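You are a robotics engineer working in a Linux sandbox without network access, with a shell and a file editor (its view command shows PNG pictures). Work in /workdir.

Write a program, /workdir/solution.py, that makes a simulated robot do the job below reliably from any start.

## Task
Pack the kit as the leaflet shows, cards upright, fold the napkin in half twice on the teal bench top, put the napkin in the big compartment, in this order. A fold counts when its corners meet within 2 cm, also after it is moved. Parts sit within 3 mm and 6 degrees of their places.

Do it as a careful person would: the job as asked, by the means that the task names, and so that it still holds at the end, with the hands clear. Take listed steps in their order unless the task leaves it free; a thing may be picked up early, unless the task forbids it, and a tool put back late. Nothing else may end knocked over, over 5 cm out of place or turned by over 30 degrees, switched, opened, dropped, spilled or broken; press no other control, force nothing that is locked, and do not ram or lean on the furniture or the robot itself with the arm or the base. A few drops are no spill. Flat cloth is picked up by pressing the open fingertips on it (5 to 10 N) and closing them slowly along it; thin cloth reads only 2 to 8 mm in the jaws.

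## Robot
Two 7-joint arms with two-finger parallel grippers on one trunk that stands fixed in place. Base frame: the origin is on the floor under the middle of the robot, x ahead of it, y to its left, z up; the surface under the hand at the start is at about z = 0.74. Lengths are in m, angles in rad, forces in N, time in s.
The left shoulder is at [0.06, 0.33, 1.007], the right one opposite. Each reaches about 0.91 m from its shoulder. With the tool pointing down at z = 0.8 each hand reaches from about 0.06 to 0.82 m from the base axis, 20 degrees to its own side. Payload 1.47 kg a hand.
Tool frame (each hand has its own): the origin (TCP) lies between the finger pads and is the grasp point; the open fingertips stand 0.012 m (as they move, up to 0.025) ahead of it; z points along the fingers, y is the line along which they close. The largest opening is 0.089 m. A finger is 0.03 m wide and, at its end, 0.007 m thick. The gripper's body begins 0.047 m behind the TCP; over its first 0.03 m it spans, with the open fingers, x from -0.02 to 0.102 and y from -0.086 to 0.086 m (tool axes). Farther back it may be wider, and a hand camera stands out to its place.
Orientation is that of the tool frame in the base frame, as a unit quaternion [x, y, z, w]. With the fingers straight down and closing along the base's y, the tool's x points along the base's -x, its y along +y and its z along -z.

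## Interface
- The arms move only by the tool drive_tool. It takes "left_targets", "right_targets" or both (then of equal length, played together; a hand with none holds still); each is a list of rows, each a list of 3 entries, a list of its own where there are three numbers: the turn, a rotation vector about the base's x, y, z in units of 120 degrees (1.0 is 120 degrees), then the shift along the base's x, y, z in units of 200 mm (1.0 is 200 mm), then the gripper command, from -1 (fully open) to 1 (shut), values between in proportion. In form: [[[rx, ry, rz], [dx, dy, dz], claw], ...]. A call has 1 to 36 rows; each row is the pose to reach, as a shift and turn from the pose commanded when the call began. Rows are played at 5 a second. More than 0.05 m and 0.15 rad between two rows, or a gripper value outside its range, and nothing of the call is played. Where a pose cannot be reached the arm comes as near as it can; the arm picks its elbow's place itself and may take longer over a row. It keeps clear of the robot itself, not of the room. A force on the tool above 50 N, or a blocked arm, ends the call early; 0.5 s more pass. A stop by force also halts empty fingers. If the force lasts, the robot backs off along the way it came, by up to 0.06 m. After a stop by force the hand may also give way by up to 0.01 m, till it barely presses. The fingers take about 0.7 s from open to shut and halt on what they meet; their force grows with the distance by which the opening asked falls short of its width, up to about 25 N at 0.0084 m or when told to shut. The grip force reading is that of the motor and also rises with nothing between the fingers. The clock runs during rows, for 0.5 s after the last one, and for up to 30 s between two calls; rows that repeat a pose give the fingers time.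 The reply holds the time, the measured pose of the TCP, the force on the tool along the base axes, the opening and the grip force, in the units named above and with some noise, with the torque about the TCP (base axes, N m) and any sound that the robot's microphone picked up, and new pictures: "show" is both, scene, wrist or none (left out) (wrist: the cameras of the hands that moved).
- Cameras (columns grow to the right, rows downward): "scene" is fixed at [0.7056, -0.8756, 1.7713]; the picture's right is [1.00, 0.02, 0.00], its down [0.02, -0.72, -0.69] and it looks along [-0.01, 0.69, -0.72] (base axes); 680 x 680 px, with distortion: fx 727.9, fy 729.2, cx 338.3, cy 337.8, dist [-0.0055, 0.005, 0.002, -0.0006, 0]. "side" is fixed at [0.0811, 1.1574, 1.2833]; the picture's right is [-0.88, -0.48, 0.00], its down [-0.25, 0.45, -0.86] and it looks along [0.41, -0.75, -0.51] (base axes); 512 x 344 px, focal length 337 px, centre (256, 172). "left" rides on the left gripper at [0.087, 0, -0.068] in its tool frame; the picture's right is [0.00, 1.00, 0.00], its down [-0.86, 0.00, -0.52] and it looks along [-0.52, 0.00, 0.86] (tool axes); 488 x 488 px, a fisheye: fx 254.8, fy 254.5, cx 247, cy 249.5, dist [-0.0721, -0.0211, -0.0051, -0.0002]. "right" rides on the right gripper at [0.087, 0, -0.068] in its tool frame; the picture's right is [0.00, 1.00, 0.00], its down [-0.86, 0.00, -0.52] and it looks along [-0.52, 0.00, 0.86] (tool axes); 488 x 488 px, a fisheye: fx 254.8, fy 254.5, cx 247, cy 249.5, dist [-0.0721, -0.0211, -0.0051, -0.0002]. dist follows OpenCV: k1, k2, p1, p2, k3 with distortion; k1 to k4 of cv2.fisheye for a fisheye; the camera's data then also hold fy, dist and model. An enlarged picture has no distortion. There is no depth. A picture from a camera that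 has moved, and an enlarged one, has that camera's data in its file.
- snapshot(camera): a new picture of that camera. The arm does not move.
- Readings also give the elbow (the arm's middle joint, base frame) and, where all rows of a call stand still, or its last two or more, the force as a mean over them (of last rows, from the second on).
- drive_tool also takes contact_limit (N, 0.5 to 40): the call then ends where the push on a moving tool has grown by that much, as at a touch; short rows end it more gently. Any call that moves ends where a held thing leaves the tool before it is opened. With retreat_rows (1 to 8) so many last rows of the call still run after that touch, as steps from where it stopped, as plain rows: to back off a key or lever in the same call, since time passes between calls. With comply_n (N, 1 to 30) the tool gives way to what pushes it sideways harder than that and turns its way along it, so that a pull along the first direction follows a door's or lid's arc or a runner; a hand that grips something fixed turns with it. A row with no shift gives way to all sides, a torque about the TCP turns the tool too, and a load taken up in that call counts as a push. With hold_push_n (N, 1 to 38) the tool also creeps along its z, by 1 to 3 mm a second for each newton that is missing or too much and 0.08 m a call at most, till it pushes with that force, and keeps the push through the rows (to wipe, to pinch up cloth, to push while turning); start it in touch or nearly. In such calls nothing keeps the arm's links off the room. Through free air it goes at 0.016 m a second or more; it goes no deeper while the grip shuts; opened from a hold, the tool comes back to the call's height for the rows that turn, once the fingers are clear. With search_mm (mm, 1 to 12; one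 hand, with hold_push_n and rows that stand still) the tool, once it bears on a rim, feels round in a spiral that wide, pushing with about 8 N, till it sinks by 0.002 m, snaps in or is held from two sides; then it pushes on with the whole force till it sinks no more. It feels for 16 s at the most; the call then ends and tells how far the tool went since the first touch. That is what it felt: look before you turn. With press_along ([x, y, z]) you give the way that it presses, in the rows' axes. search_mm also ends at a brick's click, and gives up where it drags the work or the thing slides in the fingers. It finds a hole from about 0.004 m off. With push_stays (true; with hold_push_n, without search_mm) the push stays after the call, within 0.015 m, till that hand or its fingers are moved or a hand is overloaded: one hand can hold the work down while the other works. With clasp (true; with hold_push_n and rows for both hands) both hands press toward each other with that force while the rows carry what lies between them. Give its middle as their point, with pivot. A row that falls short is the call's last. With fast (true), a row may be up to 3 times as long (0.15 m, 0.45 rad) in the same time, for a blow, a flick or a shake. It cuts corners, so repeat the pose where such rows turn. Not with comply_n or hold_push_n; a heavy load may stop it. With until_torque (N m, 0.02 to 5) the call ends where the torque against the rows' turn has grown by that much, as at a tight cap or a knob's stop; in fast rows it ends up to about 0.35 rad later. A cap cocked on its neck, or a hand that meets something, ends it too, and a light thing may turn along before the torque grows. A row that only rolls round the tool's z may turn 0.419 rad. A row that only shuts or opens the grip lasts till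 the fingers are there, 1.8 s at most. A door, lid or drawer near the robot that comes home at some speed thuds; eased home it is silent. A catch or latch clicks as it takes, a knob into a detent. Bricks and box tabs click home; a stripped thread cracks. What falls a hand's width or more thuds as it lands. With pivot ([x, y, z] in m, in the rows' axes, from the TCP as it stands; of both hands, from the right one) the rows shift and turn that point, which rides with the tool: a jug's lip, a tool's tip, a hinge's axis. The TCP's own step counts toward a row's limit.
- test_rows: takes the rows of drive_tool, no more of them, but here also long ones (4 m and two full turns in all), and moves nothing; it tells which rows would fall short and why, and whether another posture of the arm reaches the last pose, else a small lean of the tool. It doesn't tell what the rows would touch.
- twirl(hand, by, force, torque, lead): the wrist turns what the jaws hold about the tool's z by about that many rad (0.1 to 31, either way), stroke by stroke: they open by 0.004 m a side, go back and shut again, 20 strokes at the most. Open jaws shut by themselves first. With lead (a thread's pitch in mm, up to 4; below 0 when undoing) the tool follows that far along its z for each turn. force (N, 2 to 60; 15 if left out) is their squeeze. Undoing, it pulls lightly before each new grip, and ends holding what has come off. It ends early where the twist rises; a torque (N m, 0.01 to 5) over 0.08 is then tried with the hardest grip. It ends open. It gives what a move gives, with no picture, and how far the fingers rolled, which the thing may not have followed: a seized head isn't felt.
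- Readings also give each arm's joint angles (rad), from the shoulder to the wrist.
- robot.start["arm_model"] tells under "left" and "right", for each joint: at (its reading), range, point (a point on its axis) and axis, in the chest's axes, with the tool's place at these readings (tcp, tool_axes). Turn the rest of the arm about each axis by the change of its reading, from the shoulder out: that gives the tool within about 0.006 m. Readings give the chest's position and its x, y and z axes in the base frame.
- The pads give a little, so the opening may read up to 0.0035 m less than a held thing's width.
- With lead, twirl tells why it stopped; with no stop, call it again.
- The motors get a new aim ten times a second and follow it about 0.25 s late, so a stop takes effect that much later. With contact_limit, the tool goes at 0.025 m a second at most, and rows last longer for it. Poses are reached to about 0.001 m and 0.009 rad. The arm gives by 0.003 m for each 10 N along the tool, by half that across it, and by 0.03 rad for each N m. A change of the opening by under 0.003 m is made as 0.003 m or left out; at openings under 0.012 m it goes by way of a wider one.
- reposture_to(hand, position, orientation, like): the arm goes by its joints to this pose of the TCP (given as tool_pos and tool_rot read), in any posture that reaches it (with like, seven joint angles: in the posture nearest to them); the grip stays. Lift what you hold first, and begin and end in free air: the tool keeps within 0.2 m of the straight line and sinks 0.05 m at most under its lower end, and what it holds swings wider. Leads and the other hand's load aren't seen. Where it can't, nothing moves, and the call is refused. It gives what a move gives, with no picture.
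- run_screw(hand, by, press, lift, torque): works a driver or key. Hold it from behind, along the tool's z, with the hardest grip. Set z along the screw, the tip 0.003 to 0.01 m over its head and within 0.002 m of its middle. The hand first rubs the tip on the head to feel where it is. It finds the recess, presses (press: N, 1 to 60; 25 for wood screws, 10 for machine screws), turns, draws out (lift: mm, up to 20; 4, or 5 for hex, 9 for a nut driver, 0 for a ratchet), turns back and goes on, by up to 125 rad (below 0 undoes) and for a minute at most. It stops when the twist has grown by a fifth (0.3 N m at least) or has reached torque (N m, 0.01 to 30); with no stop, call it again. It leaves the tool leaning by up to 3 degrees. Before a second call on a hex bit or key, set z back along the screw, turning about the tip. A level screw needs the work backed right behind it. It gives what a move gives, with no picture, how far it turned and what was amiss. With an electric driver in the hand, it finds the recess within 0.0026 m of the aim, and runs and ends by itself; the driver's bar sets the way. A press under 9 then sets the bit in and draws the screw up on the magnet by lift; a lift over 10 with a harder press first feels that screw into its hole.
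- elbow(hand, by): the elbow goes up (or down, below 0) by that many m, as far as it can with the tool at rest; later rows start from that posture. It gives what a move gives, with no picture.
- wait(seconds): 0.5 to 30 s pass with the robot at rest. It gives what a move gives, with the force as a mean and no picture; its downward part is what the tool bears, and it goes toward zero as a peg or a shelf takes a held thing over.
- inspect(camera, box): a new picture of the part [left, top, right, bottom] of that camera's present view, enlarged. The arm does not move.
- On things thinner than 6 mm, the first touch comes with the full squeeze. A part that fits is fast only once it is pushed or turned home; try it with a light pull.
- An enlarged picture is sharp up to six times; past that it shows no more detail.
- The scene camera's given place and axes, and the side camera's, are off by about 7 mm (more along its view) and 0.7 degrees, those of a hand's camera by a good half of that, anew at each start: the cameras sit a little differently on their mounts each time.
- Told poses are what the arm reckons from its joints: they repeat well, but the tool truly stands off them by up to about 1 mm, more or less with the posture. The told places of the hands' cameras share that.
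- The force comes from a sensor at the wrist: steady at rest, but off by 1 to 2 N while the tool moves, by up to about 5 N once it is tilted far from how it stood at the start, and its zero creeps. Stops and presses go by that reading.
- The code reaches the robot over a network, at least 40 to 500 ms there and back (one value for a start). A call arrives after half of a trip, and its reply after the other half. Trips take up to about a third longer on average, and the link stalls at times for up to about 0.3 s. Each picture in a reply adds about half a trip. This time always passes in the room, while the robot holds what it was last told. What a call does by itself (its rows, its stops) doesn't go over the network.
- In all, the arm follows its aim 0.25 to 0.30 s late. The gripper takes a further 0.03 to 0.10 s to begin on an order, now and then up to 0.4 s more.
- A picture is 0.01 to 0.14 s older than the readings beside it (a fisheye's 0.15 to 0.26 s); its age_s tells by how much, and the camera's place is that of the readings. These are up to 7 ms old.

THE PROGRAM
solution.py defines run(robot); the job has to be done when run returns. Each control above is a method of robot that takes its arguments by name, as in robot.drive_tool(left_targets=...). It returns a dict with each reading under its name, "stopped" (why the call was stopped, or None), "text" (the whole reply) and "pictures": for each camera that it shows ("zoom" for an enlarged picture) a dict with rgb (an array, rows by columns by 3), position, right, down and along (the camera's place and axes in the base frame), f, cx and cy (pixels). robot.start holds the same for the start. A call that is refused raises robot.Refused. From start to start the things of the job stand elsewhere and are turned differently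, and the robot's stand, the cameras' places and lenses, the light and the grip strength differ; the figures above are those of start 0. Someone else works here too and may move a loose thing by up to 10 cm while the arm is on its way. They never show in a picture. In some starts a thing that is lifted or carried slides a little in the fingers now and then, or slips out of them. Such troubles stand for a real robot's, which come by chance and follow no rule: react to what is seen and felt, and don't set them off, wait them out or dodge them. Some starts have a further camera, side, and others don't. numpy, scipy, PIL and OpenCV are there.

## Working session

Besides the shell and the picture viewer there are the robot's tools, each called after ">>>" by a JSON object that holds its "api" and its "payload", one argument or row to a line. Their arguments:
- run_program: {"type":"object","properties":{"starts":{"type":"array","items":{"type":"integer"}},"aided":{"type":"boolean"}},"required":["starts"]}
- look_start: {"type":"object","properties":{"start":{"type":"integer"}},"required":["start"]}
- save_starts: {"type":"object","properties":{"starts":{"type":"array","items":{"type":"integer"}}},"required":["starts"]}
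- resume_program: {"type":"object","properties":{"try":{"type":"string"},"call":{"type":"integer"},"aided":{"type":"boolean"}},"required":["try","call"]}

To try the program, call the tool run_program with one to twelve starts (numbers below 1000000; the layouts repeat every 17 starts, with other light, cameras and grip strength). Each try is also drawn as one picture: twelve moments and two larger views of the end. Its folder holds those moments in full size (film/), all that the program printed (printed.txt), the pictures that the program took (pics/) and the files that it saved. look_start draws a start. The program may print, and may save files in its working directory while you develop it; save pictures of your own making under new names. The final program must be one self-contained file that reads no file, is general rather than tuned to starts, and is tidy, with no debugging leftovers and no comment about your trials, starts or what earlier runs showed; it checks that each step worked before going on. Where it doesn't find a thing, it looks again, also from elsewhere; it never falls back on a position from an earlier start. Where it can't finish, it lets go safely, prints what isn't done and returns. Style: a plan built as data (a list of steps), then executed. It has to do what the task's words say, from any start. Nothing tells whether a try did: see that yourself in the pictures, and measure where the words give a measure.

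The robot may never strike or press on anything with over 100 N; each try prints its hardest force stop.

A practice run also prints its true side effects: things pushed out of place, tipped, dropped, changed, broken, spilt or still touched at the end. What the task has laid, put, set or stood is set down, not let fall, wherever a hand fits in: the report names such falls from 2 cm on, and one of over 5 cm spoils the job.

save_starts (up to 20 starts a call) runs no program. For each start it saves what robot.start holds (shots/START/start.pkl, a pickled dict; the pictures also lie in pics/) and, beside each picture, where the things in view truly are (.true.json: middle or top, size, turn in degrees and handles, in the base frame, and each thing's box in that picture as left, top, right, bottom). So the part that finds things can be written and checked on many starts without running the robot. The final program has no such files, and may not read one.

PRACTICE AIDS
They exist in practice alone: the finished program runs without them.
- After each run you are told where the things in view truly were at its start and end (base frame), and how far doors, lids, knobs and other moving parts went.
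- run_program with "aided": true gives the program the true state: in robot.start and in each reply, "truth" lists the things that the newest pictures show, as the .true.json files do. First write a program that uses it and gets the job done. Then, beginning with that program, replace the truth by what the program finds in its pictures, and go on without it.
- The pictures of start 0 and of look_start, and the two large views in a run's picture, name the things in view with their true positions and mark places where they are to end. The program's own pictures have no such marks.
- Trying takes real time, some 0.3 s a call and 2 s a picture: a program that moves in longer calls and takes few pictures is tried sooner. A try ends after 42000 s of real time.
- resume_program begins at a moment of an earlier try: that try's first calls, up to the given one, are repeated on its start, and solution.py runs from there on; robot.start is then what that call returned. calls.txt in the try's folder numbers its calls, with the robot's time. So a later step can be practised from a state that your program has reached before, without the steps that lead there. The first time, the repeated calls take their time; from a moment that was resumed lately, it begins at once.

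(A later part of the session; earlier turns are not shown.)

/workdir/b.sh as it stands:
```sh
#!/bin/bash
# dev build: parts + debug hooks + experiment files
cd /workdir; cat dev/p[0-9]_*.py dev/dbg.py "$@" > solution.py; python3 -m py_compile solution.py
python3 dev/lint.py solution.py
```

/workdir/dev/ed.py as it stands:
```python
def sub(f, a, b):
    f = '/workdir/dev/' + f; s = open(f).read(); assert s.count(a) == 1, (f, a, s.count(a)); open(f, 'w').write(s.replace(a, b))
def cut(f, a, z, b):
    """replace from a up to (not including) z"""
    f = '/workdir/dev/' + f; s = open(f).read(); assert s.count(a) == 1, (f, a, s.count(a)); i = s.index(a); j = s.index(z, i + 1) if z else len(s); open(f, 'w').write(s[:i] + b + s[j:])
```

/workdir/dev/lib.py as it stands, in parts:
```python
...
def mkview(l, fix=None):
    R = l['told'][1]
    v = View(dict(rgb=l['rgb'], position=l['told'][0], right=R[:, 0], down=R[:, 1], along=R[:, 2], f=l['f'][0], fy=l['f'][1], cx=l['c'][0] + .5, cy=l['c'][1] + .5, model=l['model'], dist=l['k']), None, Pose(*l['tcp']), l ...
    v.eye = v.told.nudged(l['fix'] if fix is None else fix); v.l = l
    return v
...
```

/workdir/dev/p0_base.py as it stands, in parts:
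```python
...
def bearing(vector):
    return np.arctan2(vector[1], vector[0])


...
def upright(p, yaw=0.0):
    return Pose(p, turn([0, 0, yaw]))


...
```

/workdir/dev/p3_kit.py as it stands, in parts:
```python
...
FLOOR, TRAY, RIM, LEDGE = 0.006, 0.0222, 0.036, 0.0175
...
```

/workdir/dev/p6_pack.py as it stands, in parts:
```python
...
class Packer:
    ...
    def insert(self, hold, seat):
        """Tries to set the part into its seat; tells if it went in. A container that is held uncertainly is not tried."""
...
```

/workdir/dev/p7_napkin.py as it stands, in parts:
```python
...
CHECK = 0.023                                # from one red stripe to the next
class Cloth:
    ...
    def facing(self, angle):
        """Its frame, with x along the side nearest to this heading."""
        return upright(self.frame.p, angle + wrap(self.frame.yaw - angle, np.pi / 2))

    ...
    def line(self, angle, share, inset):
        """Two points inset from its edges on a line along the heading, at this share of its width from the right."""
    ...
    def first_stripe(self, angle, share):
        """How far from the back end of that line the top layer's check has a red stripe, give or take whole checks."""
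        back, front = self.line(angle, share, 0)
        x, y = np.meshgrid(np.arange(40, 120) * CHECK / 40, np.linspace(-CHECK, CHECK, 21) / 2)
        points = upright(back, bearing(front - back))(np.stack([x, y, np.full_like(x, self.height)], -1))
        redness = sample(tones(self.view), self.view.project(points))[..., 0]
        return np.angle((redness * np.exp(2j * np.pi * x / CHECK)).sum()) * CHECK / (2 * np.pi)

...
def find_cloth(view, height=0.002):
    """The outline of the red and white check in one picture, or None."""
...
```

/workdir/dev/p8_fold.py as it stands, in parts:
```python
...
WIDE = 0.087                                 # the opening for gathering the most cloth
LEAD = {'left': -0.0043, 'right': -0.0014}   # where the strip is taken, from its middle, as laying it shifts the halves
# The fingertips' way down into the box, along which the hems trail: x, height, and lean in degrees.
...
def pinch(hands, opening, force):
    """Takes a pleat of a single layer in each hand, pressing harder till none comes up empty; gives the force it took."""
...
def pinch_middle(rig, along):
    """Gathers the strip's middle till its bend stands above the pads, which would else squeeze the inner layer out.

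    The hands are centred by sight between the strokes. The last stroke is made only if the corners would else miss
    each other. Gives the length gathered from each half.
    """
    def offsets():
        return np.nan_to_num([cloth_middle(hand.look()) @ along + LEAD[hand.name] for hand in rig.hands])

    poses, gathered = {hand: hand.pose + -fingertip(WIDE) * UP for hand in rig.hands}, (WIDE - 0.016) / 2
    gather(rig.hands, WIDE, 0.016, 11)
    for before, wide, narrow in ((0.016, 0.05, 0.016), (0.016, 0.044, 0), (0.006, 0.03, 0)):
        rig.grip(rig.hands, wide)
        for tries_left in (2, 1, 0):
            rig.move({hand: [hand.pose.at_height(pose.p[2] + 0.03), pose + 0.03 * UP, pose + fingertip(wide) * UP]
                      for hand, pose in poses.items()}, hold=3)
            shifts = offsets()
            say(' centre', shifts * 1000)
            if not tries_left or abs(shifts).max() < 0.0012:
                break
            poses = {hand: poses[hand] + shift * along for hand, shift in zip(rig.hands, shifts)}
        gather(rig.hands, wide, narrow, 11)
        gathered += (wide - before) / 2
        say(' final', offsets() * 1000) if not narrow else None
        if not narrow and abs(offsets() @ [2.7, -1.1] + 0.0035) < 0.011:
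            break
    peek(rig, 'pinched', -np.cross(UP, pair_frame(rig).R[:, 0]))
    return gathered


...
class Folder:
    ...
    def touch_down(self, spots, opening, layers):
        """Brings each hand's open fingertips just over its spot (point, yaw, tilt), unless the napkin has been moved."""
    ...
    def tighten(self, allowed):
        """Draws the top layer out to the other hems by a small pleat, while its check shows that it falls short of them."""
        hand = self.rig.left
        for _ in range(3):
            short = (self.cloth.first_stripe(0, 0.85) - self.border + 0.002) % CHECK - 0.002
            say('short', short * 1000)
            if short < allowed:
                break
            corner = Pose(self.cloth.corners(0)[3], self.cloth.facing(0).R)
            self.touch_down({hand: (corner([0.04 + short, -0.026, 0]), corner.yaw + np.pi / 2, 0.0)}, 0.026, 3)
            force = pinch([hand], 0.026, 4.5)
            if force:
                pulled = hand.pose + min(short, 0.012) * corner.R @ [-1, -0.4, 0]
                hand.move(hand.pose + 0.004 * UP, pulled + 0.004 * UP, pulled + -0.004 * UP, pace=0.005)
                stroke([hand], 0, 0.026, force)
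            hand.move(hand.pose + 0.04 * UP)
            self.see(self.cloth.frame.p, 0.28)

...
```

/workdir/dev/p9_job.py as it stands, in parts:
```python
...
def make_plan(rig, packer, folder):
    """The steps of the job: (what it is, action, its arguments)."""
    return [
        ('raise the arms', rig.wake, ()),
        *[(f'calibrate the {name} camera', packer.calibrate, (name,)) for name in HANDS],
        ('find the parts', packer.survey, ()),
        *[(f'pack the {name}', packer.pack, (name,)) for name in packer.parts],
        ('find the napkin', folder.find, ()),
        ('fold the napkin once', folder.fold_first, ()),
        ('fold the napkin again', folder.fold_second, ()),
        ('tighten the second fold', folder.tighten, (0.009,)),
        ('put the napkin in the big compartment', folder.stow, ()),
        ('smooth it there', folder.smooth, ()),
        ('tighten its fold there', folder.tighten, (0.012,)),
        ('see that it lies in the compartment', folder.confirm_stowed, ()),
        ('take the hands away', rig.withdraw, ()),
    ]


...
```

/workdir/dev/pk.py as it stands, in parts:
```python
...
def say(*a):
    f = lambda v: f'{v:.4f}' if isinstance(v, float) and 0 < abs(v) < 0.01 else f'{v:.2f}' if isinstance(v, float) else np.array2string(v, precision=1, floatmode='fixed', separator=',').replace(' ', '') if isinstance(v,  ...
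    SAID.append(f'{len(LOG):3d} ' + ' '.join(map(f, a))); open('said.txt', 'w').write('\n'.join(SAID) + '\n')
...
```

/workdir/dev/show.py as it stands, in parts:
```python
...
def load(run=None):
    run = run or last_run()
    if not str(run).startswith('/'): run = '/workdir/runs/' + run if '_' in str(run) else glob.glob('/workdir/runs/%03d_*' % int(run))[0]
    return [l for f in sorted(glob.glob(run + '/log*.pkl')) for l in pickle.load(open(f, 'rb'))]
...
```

View /tmp/m1.png

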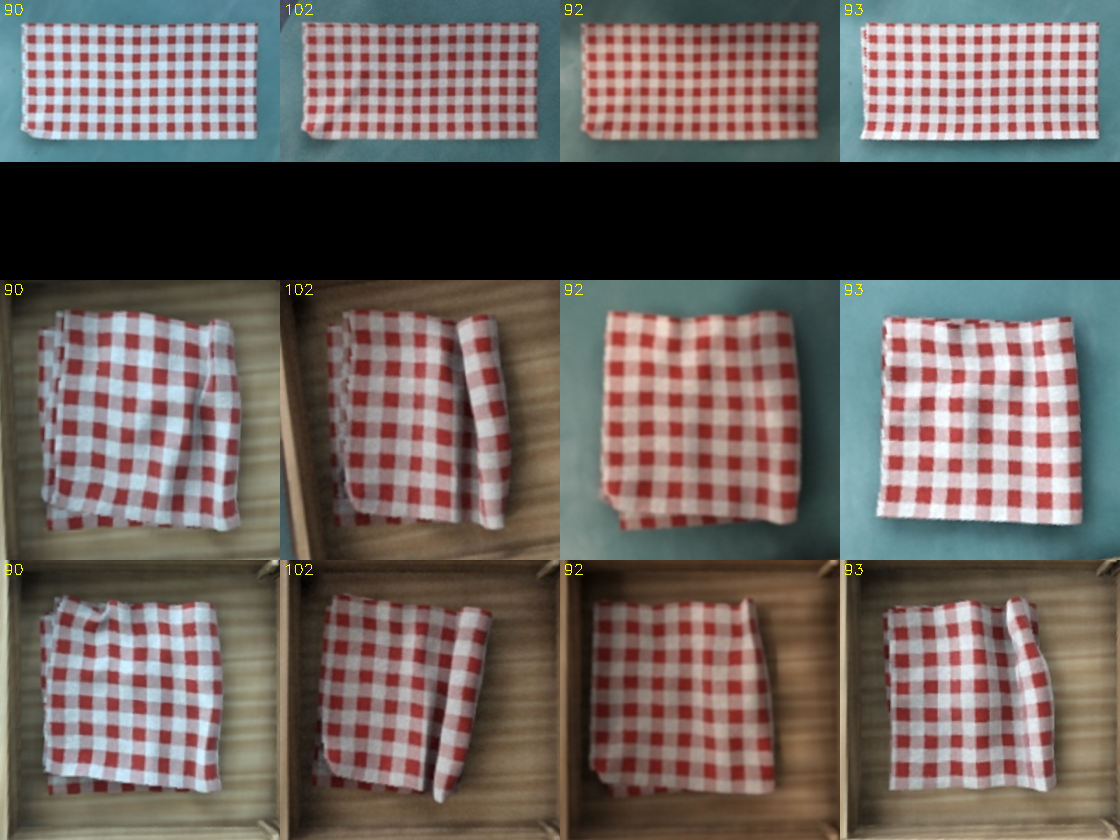

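```bash
cd /workdir && cat > /tmp/e.py <<'E'
import sys; sys.path.insert(0, '/workdir/dev')
from ed import *
f = 'p8_fold.py'
sub(f, "{'left': -0.0043, 'right': -0.0014}", "{'left': -0.0024, 'right': -0.0008}")
sub(f, "abs(offsets() @ [2.7, -1.1] + 0.0035) < 0.011", "abs(offsets()[0] + 0.001) < 0.003")
cut(f, "            short = (self.cloth.first_stripe", "            force = pinch([hand]", '''            stripes = [self.cloth.first_stripe(0, share) - self.border for share in (0.25, 0.45, 0.65, 0.87)]
            short = np.unwrap([0.005, *stripes], period=CHECK)[-1]
            say('short', short * 1000)
            if short < allowed:
                break
            back, front = self.cloth.line(0, 0.87, 0)
            hem = upright(back, bearing(front - back))
            self.touch_down({hand: (hem([0.04 + short, 0, 0]), hem.yaw + np.pi / 2, 0.0)}, 0.026, 3)
''')
sub(f, "corner.R @ [-1, -0.4, 0]", "hem.R @ [-1, -0.5, 0]")
sub('p9_job.py', '(0.012,)', '(0.011,)')
E
python3 /tmp/e.py; cat > /tmp/t3.py <<'E'
import sys; sys.path.insert(0,'/workdir/dev')
from lib import *
for d in sorted(glob.glob('runs/089_start*') + glob.glob('runs/092_start*') + glob.glob('runs/088_start*')):
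    L = sum((pickle.load(open(f, 'rb')) for f in sorted(glob.glob(d + '/log*.pkl'))), [])
    S = [l for l in L if l['tag'] == 'see']; o = []
    border = [c for c in (find_cloth(mkview(l)) for l in S[:3]) if c][0].first_stripe(np.pi / 2, 0.5)
    for l in S:
        T = {t['name']: t for t in (l['truth']['things'] if isinstance(l['truth'], dict) else l['truth'])}; c = np.array(T['napkin']['own_corners'])
        if np.ptp(c, axis=0).max() > 0.1: continue
        cl = find_cloth(mkview(l), 0.002 + FLOOR * (c[:, 2].min() > 0.745))
        s = np.unwrap([0.005] + [cl.first_stripe(0, share) - border for share in (0.25, 0.45, 0.65, 0.87)], period=CHECK)[1:] * 1000
        o.append(f'{s[0]:.0f}>{s[-1]:.0f}/{((c[1] - c) @ cl.facing(0).R[:, 0]).max() * 1000:.0f}')
    print(d[14:], *o, end=' ; ')
E
python3 /tmp/t3.py; echo; grep -l "== pack the price" runs/*/said.txt | wc -l; grep -o "the [a-z ]* slipped" runs/*/printed.txt | sed 's/runs.//; s/.printed.txt//' | tr '\n' ';'; sed -n '/^def kit/,/^$/p' dev/p4_parts.py dev/p3_kit.py
```

```text
50 6>13/13 3>-4/5 1>2/0 ; 73 4>3/1 2>-2/0 3>-1/0 ; 75 5>13/13 1>-1/0 2>0/0 ; 76 5>8/7 5>8/7 6>7/6 ; 77 6>10/10 5>7/6 10>8/7 ; 78 7>14/14 1>-8/4 3>1/0 ; 79 9>13/15 7>14/16 6>5/8 ; 80 8>15/16 0>-5/0 1>-0/0 ; 81 7>21/23 5>9/16 0>-1/17 ; 82 3>7/7 -1>3/3 ; 83 5>10/11 3>5/7 4>10/10 ; 84 5>10/10 5>5/10 2>11/11 ; 85 3>8/7 3>13/12 ; 86 10>16/15 7>5/6 2>6/9 ; 87 4>12/14 4>8/10 4>7/8 ; 88 8>17/18 5>-3/15 3>7/9 ; 102 6>23/28 7>16/18 5>4/5 ; 103 5>4/2 5>10/10 ; 104 7>9/8 4>2/4 3>1/0 ; 89 7>16/17 3>-0/0 1>7/8 ; 90 7>22/25 9>18/20 4>10/21 ; 91 6>4/1 11>7/7 ; 92 7>13/15 4>-0/2 2>1/0 ; 93 7>17/16 3>4/3 1>4/5 ; 
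20
038_start15:the dill jar slipped;053_start21:the chilli jar the chilli jar slipped;089_start85:the tamper the tamper slipped;091_start10:the divider slipped;091_start10:the salt pot slipped;091_start11:the mustard jar slipped;091_start85:the vinegar bottle slipped;def kit():
    """The parts in the leaflet's order."""
    def jar(name, hole, cap, spice):
        return Round(name, hole, [(15, 0), (15, 48), (13, 53), (14.4, 54.5), (14.4, 65), (13.6, 66)], [29, 39.6],
                     [(0, 28, spice), (29, 39, LABEL), (40, 66, spice)], {0.033: 0, 0.042: 1}, [(0.065, cap, [0.029])])
```

```bash
cd /workdir && ./b.sh dev/pk.py dev/full.py dev/fast.py; cat dev/p4_parts.py dev/p5_plan.py
```

```text
# ---------------------------------------------------------------- the parts

class Part:
    """A part of the kit. Its frame starts under its foot, and seat is that frame's place in the box.

    Each of its aspects is a way to rest: its pose over the ground, and the patches (height, colour, size)
    that it then shows from above. The fingers reach down to one of the heights in depths, each with its
    cost. It sinks by socket into its seat, the last of that by drop on its own where the fingers cannot follow.
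    """

    def __init__(self, name, seat, socket, depths, patches, drop=0.0):
        self.name, self.seat, self.socket, self.depths, self.drop = name, seat, socket, depths, drop
        self.aspects = [(Pose(self.rest * UP), patches)]
        self.pose, self.packed = None, False

    def grips(self):
        """The ways to hold it as it stands: (the tool's pose in its frame, the width held, how awkward that is)."""
        for depth, shallow in self.depths.items():
            for yaw, width, awkward in self.holds(depth):
                for tilt in rad(np.arange(0, 56, 5)):
                    corner = tool(0 * UP, 0, tilt)([-0.015, 0, 0.023])
                    pose = upright(depth * UP, yaw) @ tool([-max(corner[0], 0), 0, -corner[2]], 0, tilt)
                    yield pose, width, awkward + shallow + ((tilt - rad(22)) / rad(20)) ** 2


class Round(Part):
    """A container, given in mm by its profile (r, z), the heights of its label's edges and its stripes (from, to, colour)."""

    rest, turns, sole = 0.0, rad(np.arange(0, 360, 10)), np.zeros((1, 3))

    def __init__(self, name, hole, profile, bands, stripes, depths, patches, drop=0.0):
        super().__init__(name, Pose([*HOLES[hole][:2], FLOOR]), TRAY - FLOOR, depths, patches, drop)
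        self.r, self.z = np.array(profile, float).T * MM
        self.bands, self.height, self.girth = np.array(bands) * MM, self.z[-1], 2 * self.r.max()
        levels = np.union1d(self.z, np.arange(0.01, self.height, 0.01))
        self.cloud = np.vstack([ring(z * UP, self.radius(z), count=16)[:, :3] for z in levels])
        self.fallen = Pose([0, -self.height / 2, self.girth / 2], turn([-np.pi / 2, 0, 0]))
        self.aspects.append((self.fallen, [self.stripe(low * MM, high * MM, colour) for low, high, colour in stripes]))

    def radius(self, z):
        return np.interp(z, self.z, self.r, -1, -1)

    def stripe(self, low, high, colour):
        return 0.024, colour, [2 * self.radius((low + high) / 2), high - low], (low + high - self.height) / 2

    def holds(self, depth):
        return [(0.0, 2 * self.radius(np.linspace(depth, self.height, 40)).max(), 0)]

    def low_grips(self, anywhere):
        """The ways to hold it as it lies: by its belly at any slant that keeps it off the palm, or also at or by its ends."""
        belly = self.z[self.r == self.r.max()].max()
        depths = [(max(belly - 0.028, 0.007), 0)] + [(0.0, 3), (belly - 0.014, 3)] * anywhere
        for beyond, shallow in ((0.011, 0), (0.005, 3)):
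            for yaw in [0, np.pi] * anywhere:
                pose = Pose([beyond - 0.022, 0, self.height / 2], np.roll(np.eye(3), 1, 0))
                yield pose @ upright(0 * UP, yaw), self.height, 4 + shallow
            for tilt in rad(np.outer([-1, 1], np.arange(30, 141, 5)).ravel()):
                pad = tool(0 * UP, 0, tilt)(corners([-0.015, 0, -0.01], [0.015, 0, 0.022]))
                x = np.sign(tilt) * (beyond - (np.sign(tilt) * pad[:, 0]).max())
                for depth, aside in depths:
                    pose = tool([x, 0, depth - pad[:, 2].min()], 0, tilt)
                    if pose.inv()(self.cloud)[:, 2].min() > -0.042:
                        yield pose, self.girth, shallow + aside

    def outline(self, eye, sunk=0.0):
        """The rings and flank lines that stand out from this place."""
        levels = np.concatenate([self.z, self.bands])
        slopes = np.diff(self.r) / np.diff(self.z)
        below, above = (np.array([1e3, *slopes, -1e3])[np.searchsorted(self.z, levels + step)] for step in (-1e-6, 1e-6))
        rows = []
        for k, z in enumerate(levels):
            circle = ring(z * UP, self.radius(z), count=40)
            sight = eye.p - circle[:, :3]
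            low, high = ((sight * circle[:, 6:9]).sum(1) > slope * sight[:, 2] for slope in (below[k], above[k]))
            rows.append(circle[low | high if k >= len(self.z) else (low != high) & (below[k] > above[k])])
        for k, slope in enumerate(slopes):
            share = (self.r[k] + slope * (eye.p[2] - self.z[k])) / (norm(eye.p[:2]) + 1e-9)
            for side in (-1, 1) if abs(share) < 0.9 else ():
                out = heading(bearing(eye.p) + side * np.arccos(share))
                rows.append(edge(*[self.r[j] * out + self.z[j] * UP for j in (k, k + 1)], out, step=0.0025))
        rows = np.vstack(rows)
        rays = rows[:, None, :3] + unit(eye.p - rows[:, None, :3]) * np.arange(0.002, 0.11, 0.003)[:, None]
        return rows[(norm(rays[..., :2], axis=-1) > self.radius(rays[..., 2]) - 0.0003).all(1) & (rows[:, 2] >= sunk)]


class Flat(Part):
    """A card or board that stands in a rack, with its x along its length."""

    rest, turns = 0.004, (0.0, np.pi)

    def __init__(self, name, place, size, mouth, depths, patches):
        super().__init__(name, upright(place, np.pi / 2), mouth - place[2], depths, patches)
        self.length, self.thickness, self.height = np.array(size) * MM
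        self.sole = np.array([[-0.5, 0, 0], [0.5, 0, 0]]) * self.length
        self.cloud = np.array([[x, y * self.thickness / 2, z] for y in (-1, 1)
                               for x in np.linspace(-0.5, 0.5, size[0] // 6) * self.length
                               for z in np.linspace(0, self.height, 5)])
        self.rack = self.cloud[::5] * [1 + 0.014 / self.length, 0.032 / self.thickness, 0] + (RACK - self.rest) * UP

    def holds(self, depth):
        by_faces = [(yaw, self.thickness, 0) for yaw in (0, np.pi)]
        return by_faces + [(yaw, self.length, 1) for yaw in (-np.pi / 2, np.pi / 2) if self.length < 0.07]

    def outline(self, eye, sunk=0.0):
        """The edges between the faces that are seen from this place and those that are not."""
        half = np.array([self.length, self.thickness, self.height - sunk]) / 2
        middle, rows = (sunk + half[2]) * UP, []
        for axes in (np.roll(np.eye(3), k, 0) for k in range(3)):
            for one, other in (axes[1:] * [[a], [b]] for a in (-1, 1) for b in (-1, 1)):
                centre = middle + half * (one + other)
                if ((eye.p - centre) @ one > 0) != ((eye.p - centre) @ other > 0):
                    reach = half * axes[0] - 0.0005 * axes[0]
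                    rows.append(edge(centre - reach, centre + reach, unit(one + other), step=np.clip(norm(reach) / 15, 0.0003, 0.004)))
        return np.vstack(rows)


def kit():
    """The parts in the leaflet's order."""
    def jar(name, hole, cap, spice):
        return Round(name, hole, [(15, 0), (15, 48), (13, 53), (14.4, 54.5), (14.4, 65), (13.6, 66)], [29, 39.6],
                     [(0, 28, spice), (29, 39, LABEL), (40, 66, spice)], {0.033: 0, 0.042: 1}, [(0.065, cap, [0.029])])

    return [
        Flat('divider', (GUIDE_LINE, 0, FLOOR), (218, 6, 46), RIM, {0.02: 0},
             [(height, FOREST, [0.218, 0.008]) for height in (0.03, 0.046)]),
        Round('garlic bulb', 0, [(15, 0), (18, 5.5), (19.3, 9), (19.5, 19.5), (17, 27.5), (10, 36), (4, 42), (3, 52)], [],
              [(2, 36, IVORY)], {0.011: 0, 0.016: 4}, [(0.022, IVORY, [0.037])], drop=0.0105),
        Round('salt pot', 1, [(20, 0), (20, 56.5), (19, 58)], [25, 41.8, 50],
              [(0, 25, BLUE), (25, 58, LABEL)], {0.026: 0, 0.034: 1}, [(0.057, WHITE, [0.04])]),
        Round('vinegar bottle', 2, [(18, 0), (18, 66), (14, 77), (8.2, 85), (7.7, 96), (9, 97), (9, 107)], [29, 55],
              [(0, 29, AMBER), (29, 55, LABEL), (55, 90, AMBER)], {0.088: 0}, [(0.105, GOLD, [0.018]), (0.072, AMBER, [0.034])]),
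        Round('tamper', 3, [(16.5, 0), (16.5, 31.5), (9, 42), (8.4, 69), (11, 83), (6, 90)], [],
              [(0, 35, WOOD), (40, 90, WOOD)], {0.062: 0}, [(0.084, WOOD, [0.021]), (0.025, WOOD, [0.033])]),
        jar('dill jar', 4, GREEN, DILL),
        jar('mustard jar', 5, YELLOW, MUSTARD),
        jar('chilli jar', 6, RED, CHILLI),
        jar('peppercorn jar', 7, BLACK, PEPPER),
        Flat('gift card', (SLOT_LINE, SLOTS[0][0], 0.004), (90, 3, 58), RACK, {0.035: 0},
             [(height, PAPER, [0.09, 0.006]) for height in (0.03, 0.055)]),
        Flat('price ticket', (SLOT_LINE, SLOTS[1][0], 0.004), (48, 4, 50), RACK, {0.0345: 0},
             [(0.015, WALNUT, [0.06, 0.032]), (0.048, BLACK, [0.048, 0.006])])]


def locate(part, views, pose, reaches, others=(), sunk=None, lean=0.0):
    """Lays the outline of a part that stands or lies onto the pictures; gives its pose and the share that was met."""
    sunk = sunk or (RACK - part.rest if part.rest else 0.0)
    terms = []
    for view in views:
        nearer = [other.pose(other.cloud) for other in others if norm(other.pose.p - view.eye.p) < norm(pose.p - view.eye.p)]
        terms.append((view, cover(view, nearer, gripper_mask(view)), lambda eye: part.outline(eye, sunk),
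                      lambda x, view=view: pose.nudged(x).inv() @ view.eye))
    spread = [0.01, 0.01, 0, lean, 0, 0.1 * bool(part.rest)] if pose.stands else [0.01, 0.0005, 0.01, 0.02, 0.1, 0]
    x, met, count = fit(terms, np.array(spread) + 1e-6, reaches)
    return pose.nudged(x), met * (count > 12)


def locate_near(part, views, pose, reaches, others=(), lean=0.0):
    """The same, tried again from starts that are turned and shifted, and end for end if it lies."""
    results = []
    for start in [pose] if pose.stands else [pose, pose.nudged([0, 0, part.height, 0, np.pi, 0])]:
        best = locate(part, views, start, reaches, others, lean=lean)
        for axis, step in ([(5, 0.1)] * bool(part.rest) + [(1, 0.004)] if pose.stands else [(2, 0.003)]) + [(0, 0.005)]:
            middle = best[0]
            for k in (-1, 1, -2, 2, -3, 3):
                if best[1] < (0.8 if pose.stands and not part.rest else 0.98):
                    found = locate(part, views, middle.nudged(k * step * np.eye(6)[axis]), reaches, others, lean=lean)
                    best = found if found[1] > best[1] + 0.02 else best
        results.append(best)
    return max(results, key=lambda found: found[1])


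def spot_parts(parts, views, room, fallen):
    """Finds the parts by their colours first, then by their outlines, also as fallen ones if asked. Gives those not found."""
    def nearest(pose):
        return sorted(views, key=lambda view: norm(view.eye.p - pose.p))[:4]

    chart = Chart(views, (0.2, room.box.p[1] - 0.56), (1.02, room.box.p[1] + 0.15))
    ground, guesses = room.ground(chart.grid), []
    for part in parts:
        for rest, patches in part.aspects[:1 + fallen]:
            for spot, colour in chart.guesses(patches, 3, ground < BENCH + 0.01):
                if colour > 0.1:
                    pose, met = locate(part, nearest(spot), spot.at_height(room.ground(spot.p)) @ rest, (0.005, 0.003, 0.002))
                    guesses.append((colour + met, met, part, pose))
    missing, taken = list(parts), []
    for _, met, part, pose in sorted(guesses, key=lambda guess: -guess[0]):
        middle = pose(part.height / 2 * UP)[:2]
        if part in missing and met > 0.35 and all(norm(middle - other) > 0.025 for other in taken):
            part.pose = locate_near(part, nearest(pose), pose, (0.004, 0.003, 0.002))[0]
            missing.remove(part)
            taken.append(middle)
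    spot_parts.guesses = guesses  # dev
    return missing


# ---------------------------------------------------------------- choosing a grasp

def box_cloud():
    """Points on the box's walls and guide posts."""
    lines = []
    for x0, x1, y, z in ((-0.166, 0.18, 0.118, RIM), (-0.1578, 0.1722, 0.11, RIM), (-0.1578, 0.1722, 0.11, 0.028)):
        loop = np.array([[x0, -y, z], [x1, -y, z], [x1, y, z], [x0, y, z]])
        lines += [edge(a, b, UP)[:, :3] for a, b in zip(loop, np.roll(loop, 1, 0))]
    return np.vstack(lines + [corners([0.047, -0.1045, RIM], [0.064, 0.1045, RIM])])


BOX_CLOUD = box_cloud()
# Halves of the gripper's tapering body, of the block on its back and of its camera, each from corner to corner.
HAND_LUMPS = MM * np.array([[[-23, 0, -77], [23, 50, -47]], [[-31, 0, -110], [31, 56, -77]], [[-40, 0, -300], [40, 60, -110]],
                            [[-56, 0, -132], [0, 16, -85]], [[0, 0, -125], [108, 18, -50]]])


class Room:
    """What a hand has to keep clear of: the bench, the box and points on the things about."""

    def __init__(self, box, points):
        self.box, self.points = box, points

    def near(self, pose):
        return Room(self.box, self.points[norm(self.points - pose.p, axis=1) < 0.33])

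    def ground(self, points):
        """The height of the bench, the box's floor or its tray under each point."""
        x, y, _ = np.moveaxis(self.box.inv()(points), -1, 0)
        return BENCH + ((abs(x - 0.007) < 0.17) & (abs(y) < 0.115)) * np.where(x > GUIDE_LINE + 0.003, TRAY, FLOOR)

    def gaps(self, pose, width, opening):
        """How far a hand is from the things and from the ground, while its fingers move between two widths."""
        inner, outer, tip = width / 2, opening / 2, max(fingertip(width), fingertip(opening))
        low, high = np.array([[[-0.015, inner, tip - 0.04], [0.015, outer + 0.007, tip]],
                              [[-0.009, inner, tip - 0.05], [0.009, outer + 0.015, tip - 0.01]],
                              [[-0.018, inner, -0.06], [0.018, outer + 0.04, tip - 0.037]],
                              [[-0.007, 0, -0.095], [0.007, outer + 0.045, -0.06]], *HAND_LUMPS]).transpose(1, 0, 2)
        local = pose.inv()(self.points)[:, None]
        local[..., 1] = abs(local[..., 1])
        hull = pose(np.where(corners([0, 0, 0], [1, 1, 1])[:, None], high, low * [1, 0, 1] - high * [0, 1, 0]).reshape(-1, 3))
        return (norm(np.maximum(0, np.maximum(low - local, local - high)), axis=-1).min(initial=1.0),
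                (hull[:, 2] - self.ground(hull)).min())


class Stance:
    """One way for a hand to stand at a part, with its cost."""

    def __init__(self, hand, pose, grip, width, play, room):
        self.hand, self.pose, self.tool, self.width, self.room = hand, pose, pose @ grip, width, room
        self.opening = max(width + 2 * play, 0.013)
        self.cost = np.inf
        swing, spare = hand.arm.swing(self.tool), hand.arm.spare(self.tool)
        if abs(swing) < rad(115) and spare > 0.005 and self.tool.R[2, 2] < -0.25 and self.opening < OPEN:
            gap, above = room.gaps(self.tool, width, self.opening)
            play = min(play, 0.004)
            if gap > 0.4 * play and above > 0:
                self.cost = ((swing / rad(50)) ** 2 + 10 * self.tool.R[2, 1] ** 2
                             + 8 * max(0, 1 - gap / (2 * play)) ** 2 + 4 * max(0, 1 - spare / 0.03) ** 2)

    @cached_property
    def strain(self):
        """The further cost of a posture with the wrist nearly straight, twisted, or folded close to the trunk."""
        joints = self.hand.arm.posture(self.tool)
        if joints is None or self.tool([0, 0, -0.25])[0] < 0.2:
            return np.inf
        wrist = self.hand.arm.forward(joints)[1][5]
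        if norm(self.room.points - wrist, axis=1).min(initial=wrist[2] - BENCH) < 0.065:
            return np.inf
        return 30 * max(0, 0.3 - joints[5]) + 20 * max(0, abs(joints[4]) - 1.3) + 8 * max(0, joints[3] - 2.3)


def stances(hand, part, pose, grip, width, play, room):
    """The cheapest stances that hold the part at this pose with this grip, turned in any way that its shape allows."""
    every = [Stance(hand, pose @ upright(0 * UP, yaw), grip, width, play, room) for yaw in part.turns]
    return sorted((stance for stance in every if stance.cost < np.inf), key=lambda stance: stance.cost)[:8]


def choose(hands, part, goal, room, skew):
    """The best pair of stances, with one grip, to take the part where it is and to set it at the goal; and their cost.

    A lying part may be taken askew, from a wider opening: the closing fingers turn it about its middle.
    """
    middle = part.pose(part.height / 2 * UP)
    start = upright(middle, skew) @ (part.pose + -middle)
    options, here, there = [], room.near(start), room.near(goal)
    for hand in hands:
        for grip, width, awkward in part.grips() if start.stands else part.low_grips(not skew):
            takes = stances(hand, part, start, grip, width, 0.004 + 0.03 * abs(skew), here)
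            sets = stances(hand, part, goal, grip, width, 0.0018, there) if takes else []
            options += [(awkward + take.cost + put.cost + (hand.side > 0), take, put) for take in takes for put in sets]
    best = None, None, np.inf
    for cost, take, put in sorted(options, key=lambda option: option[0]):
        if cost < best[2] and cost + take.strain < best[2] and cost + take.strain + put.strain < best[2]:
            best = take, put, cost + take.strain + put.strain
    return best
```

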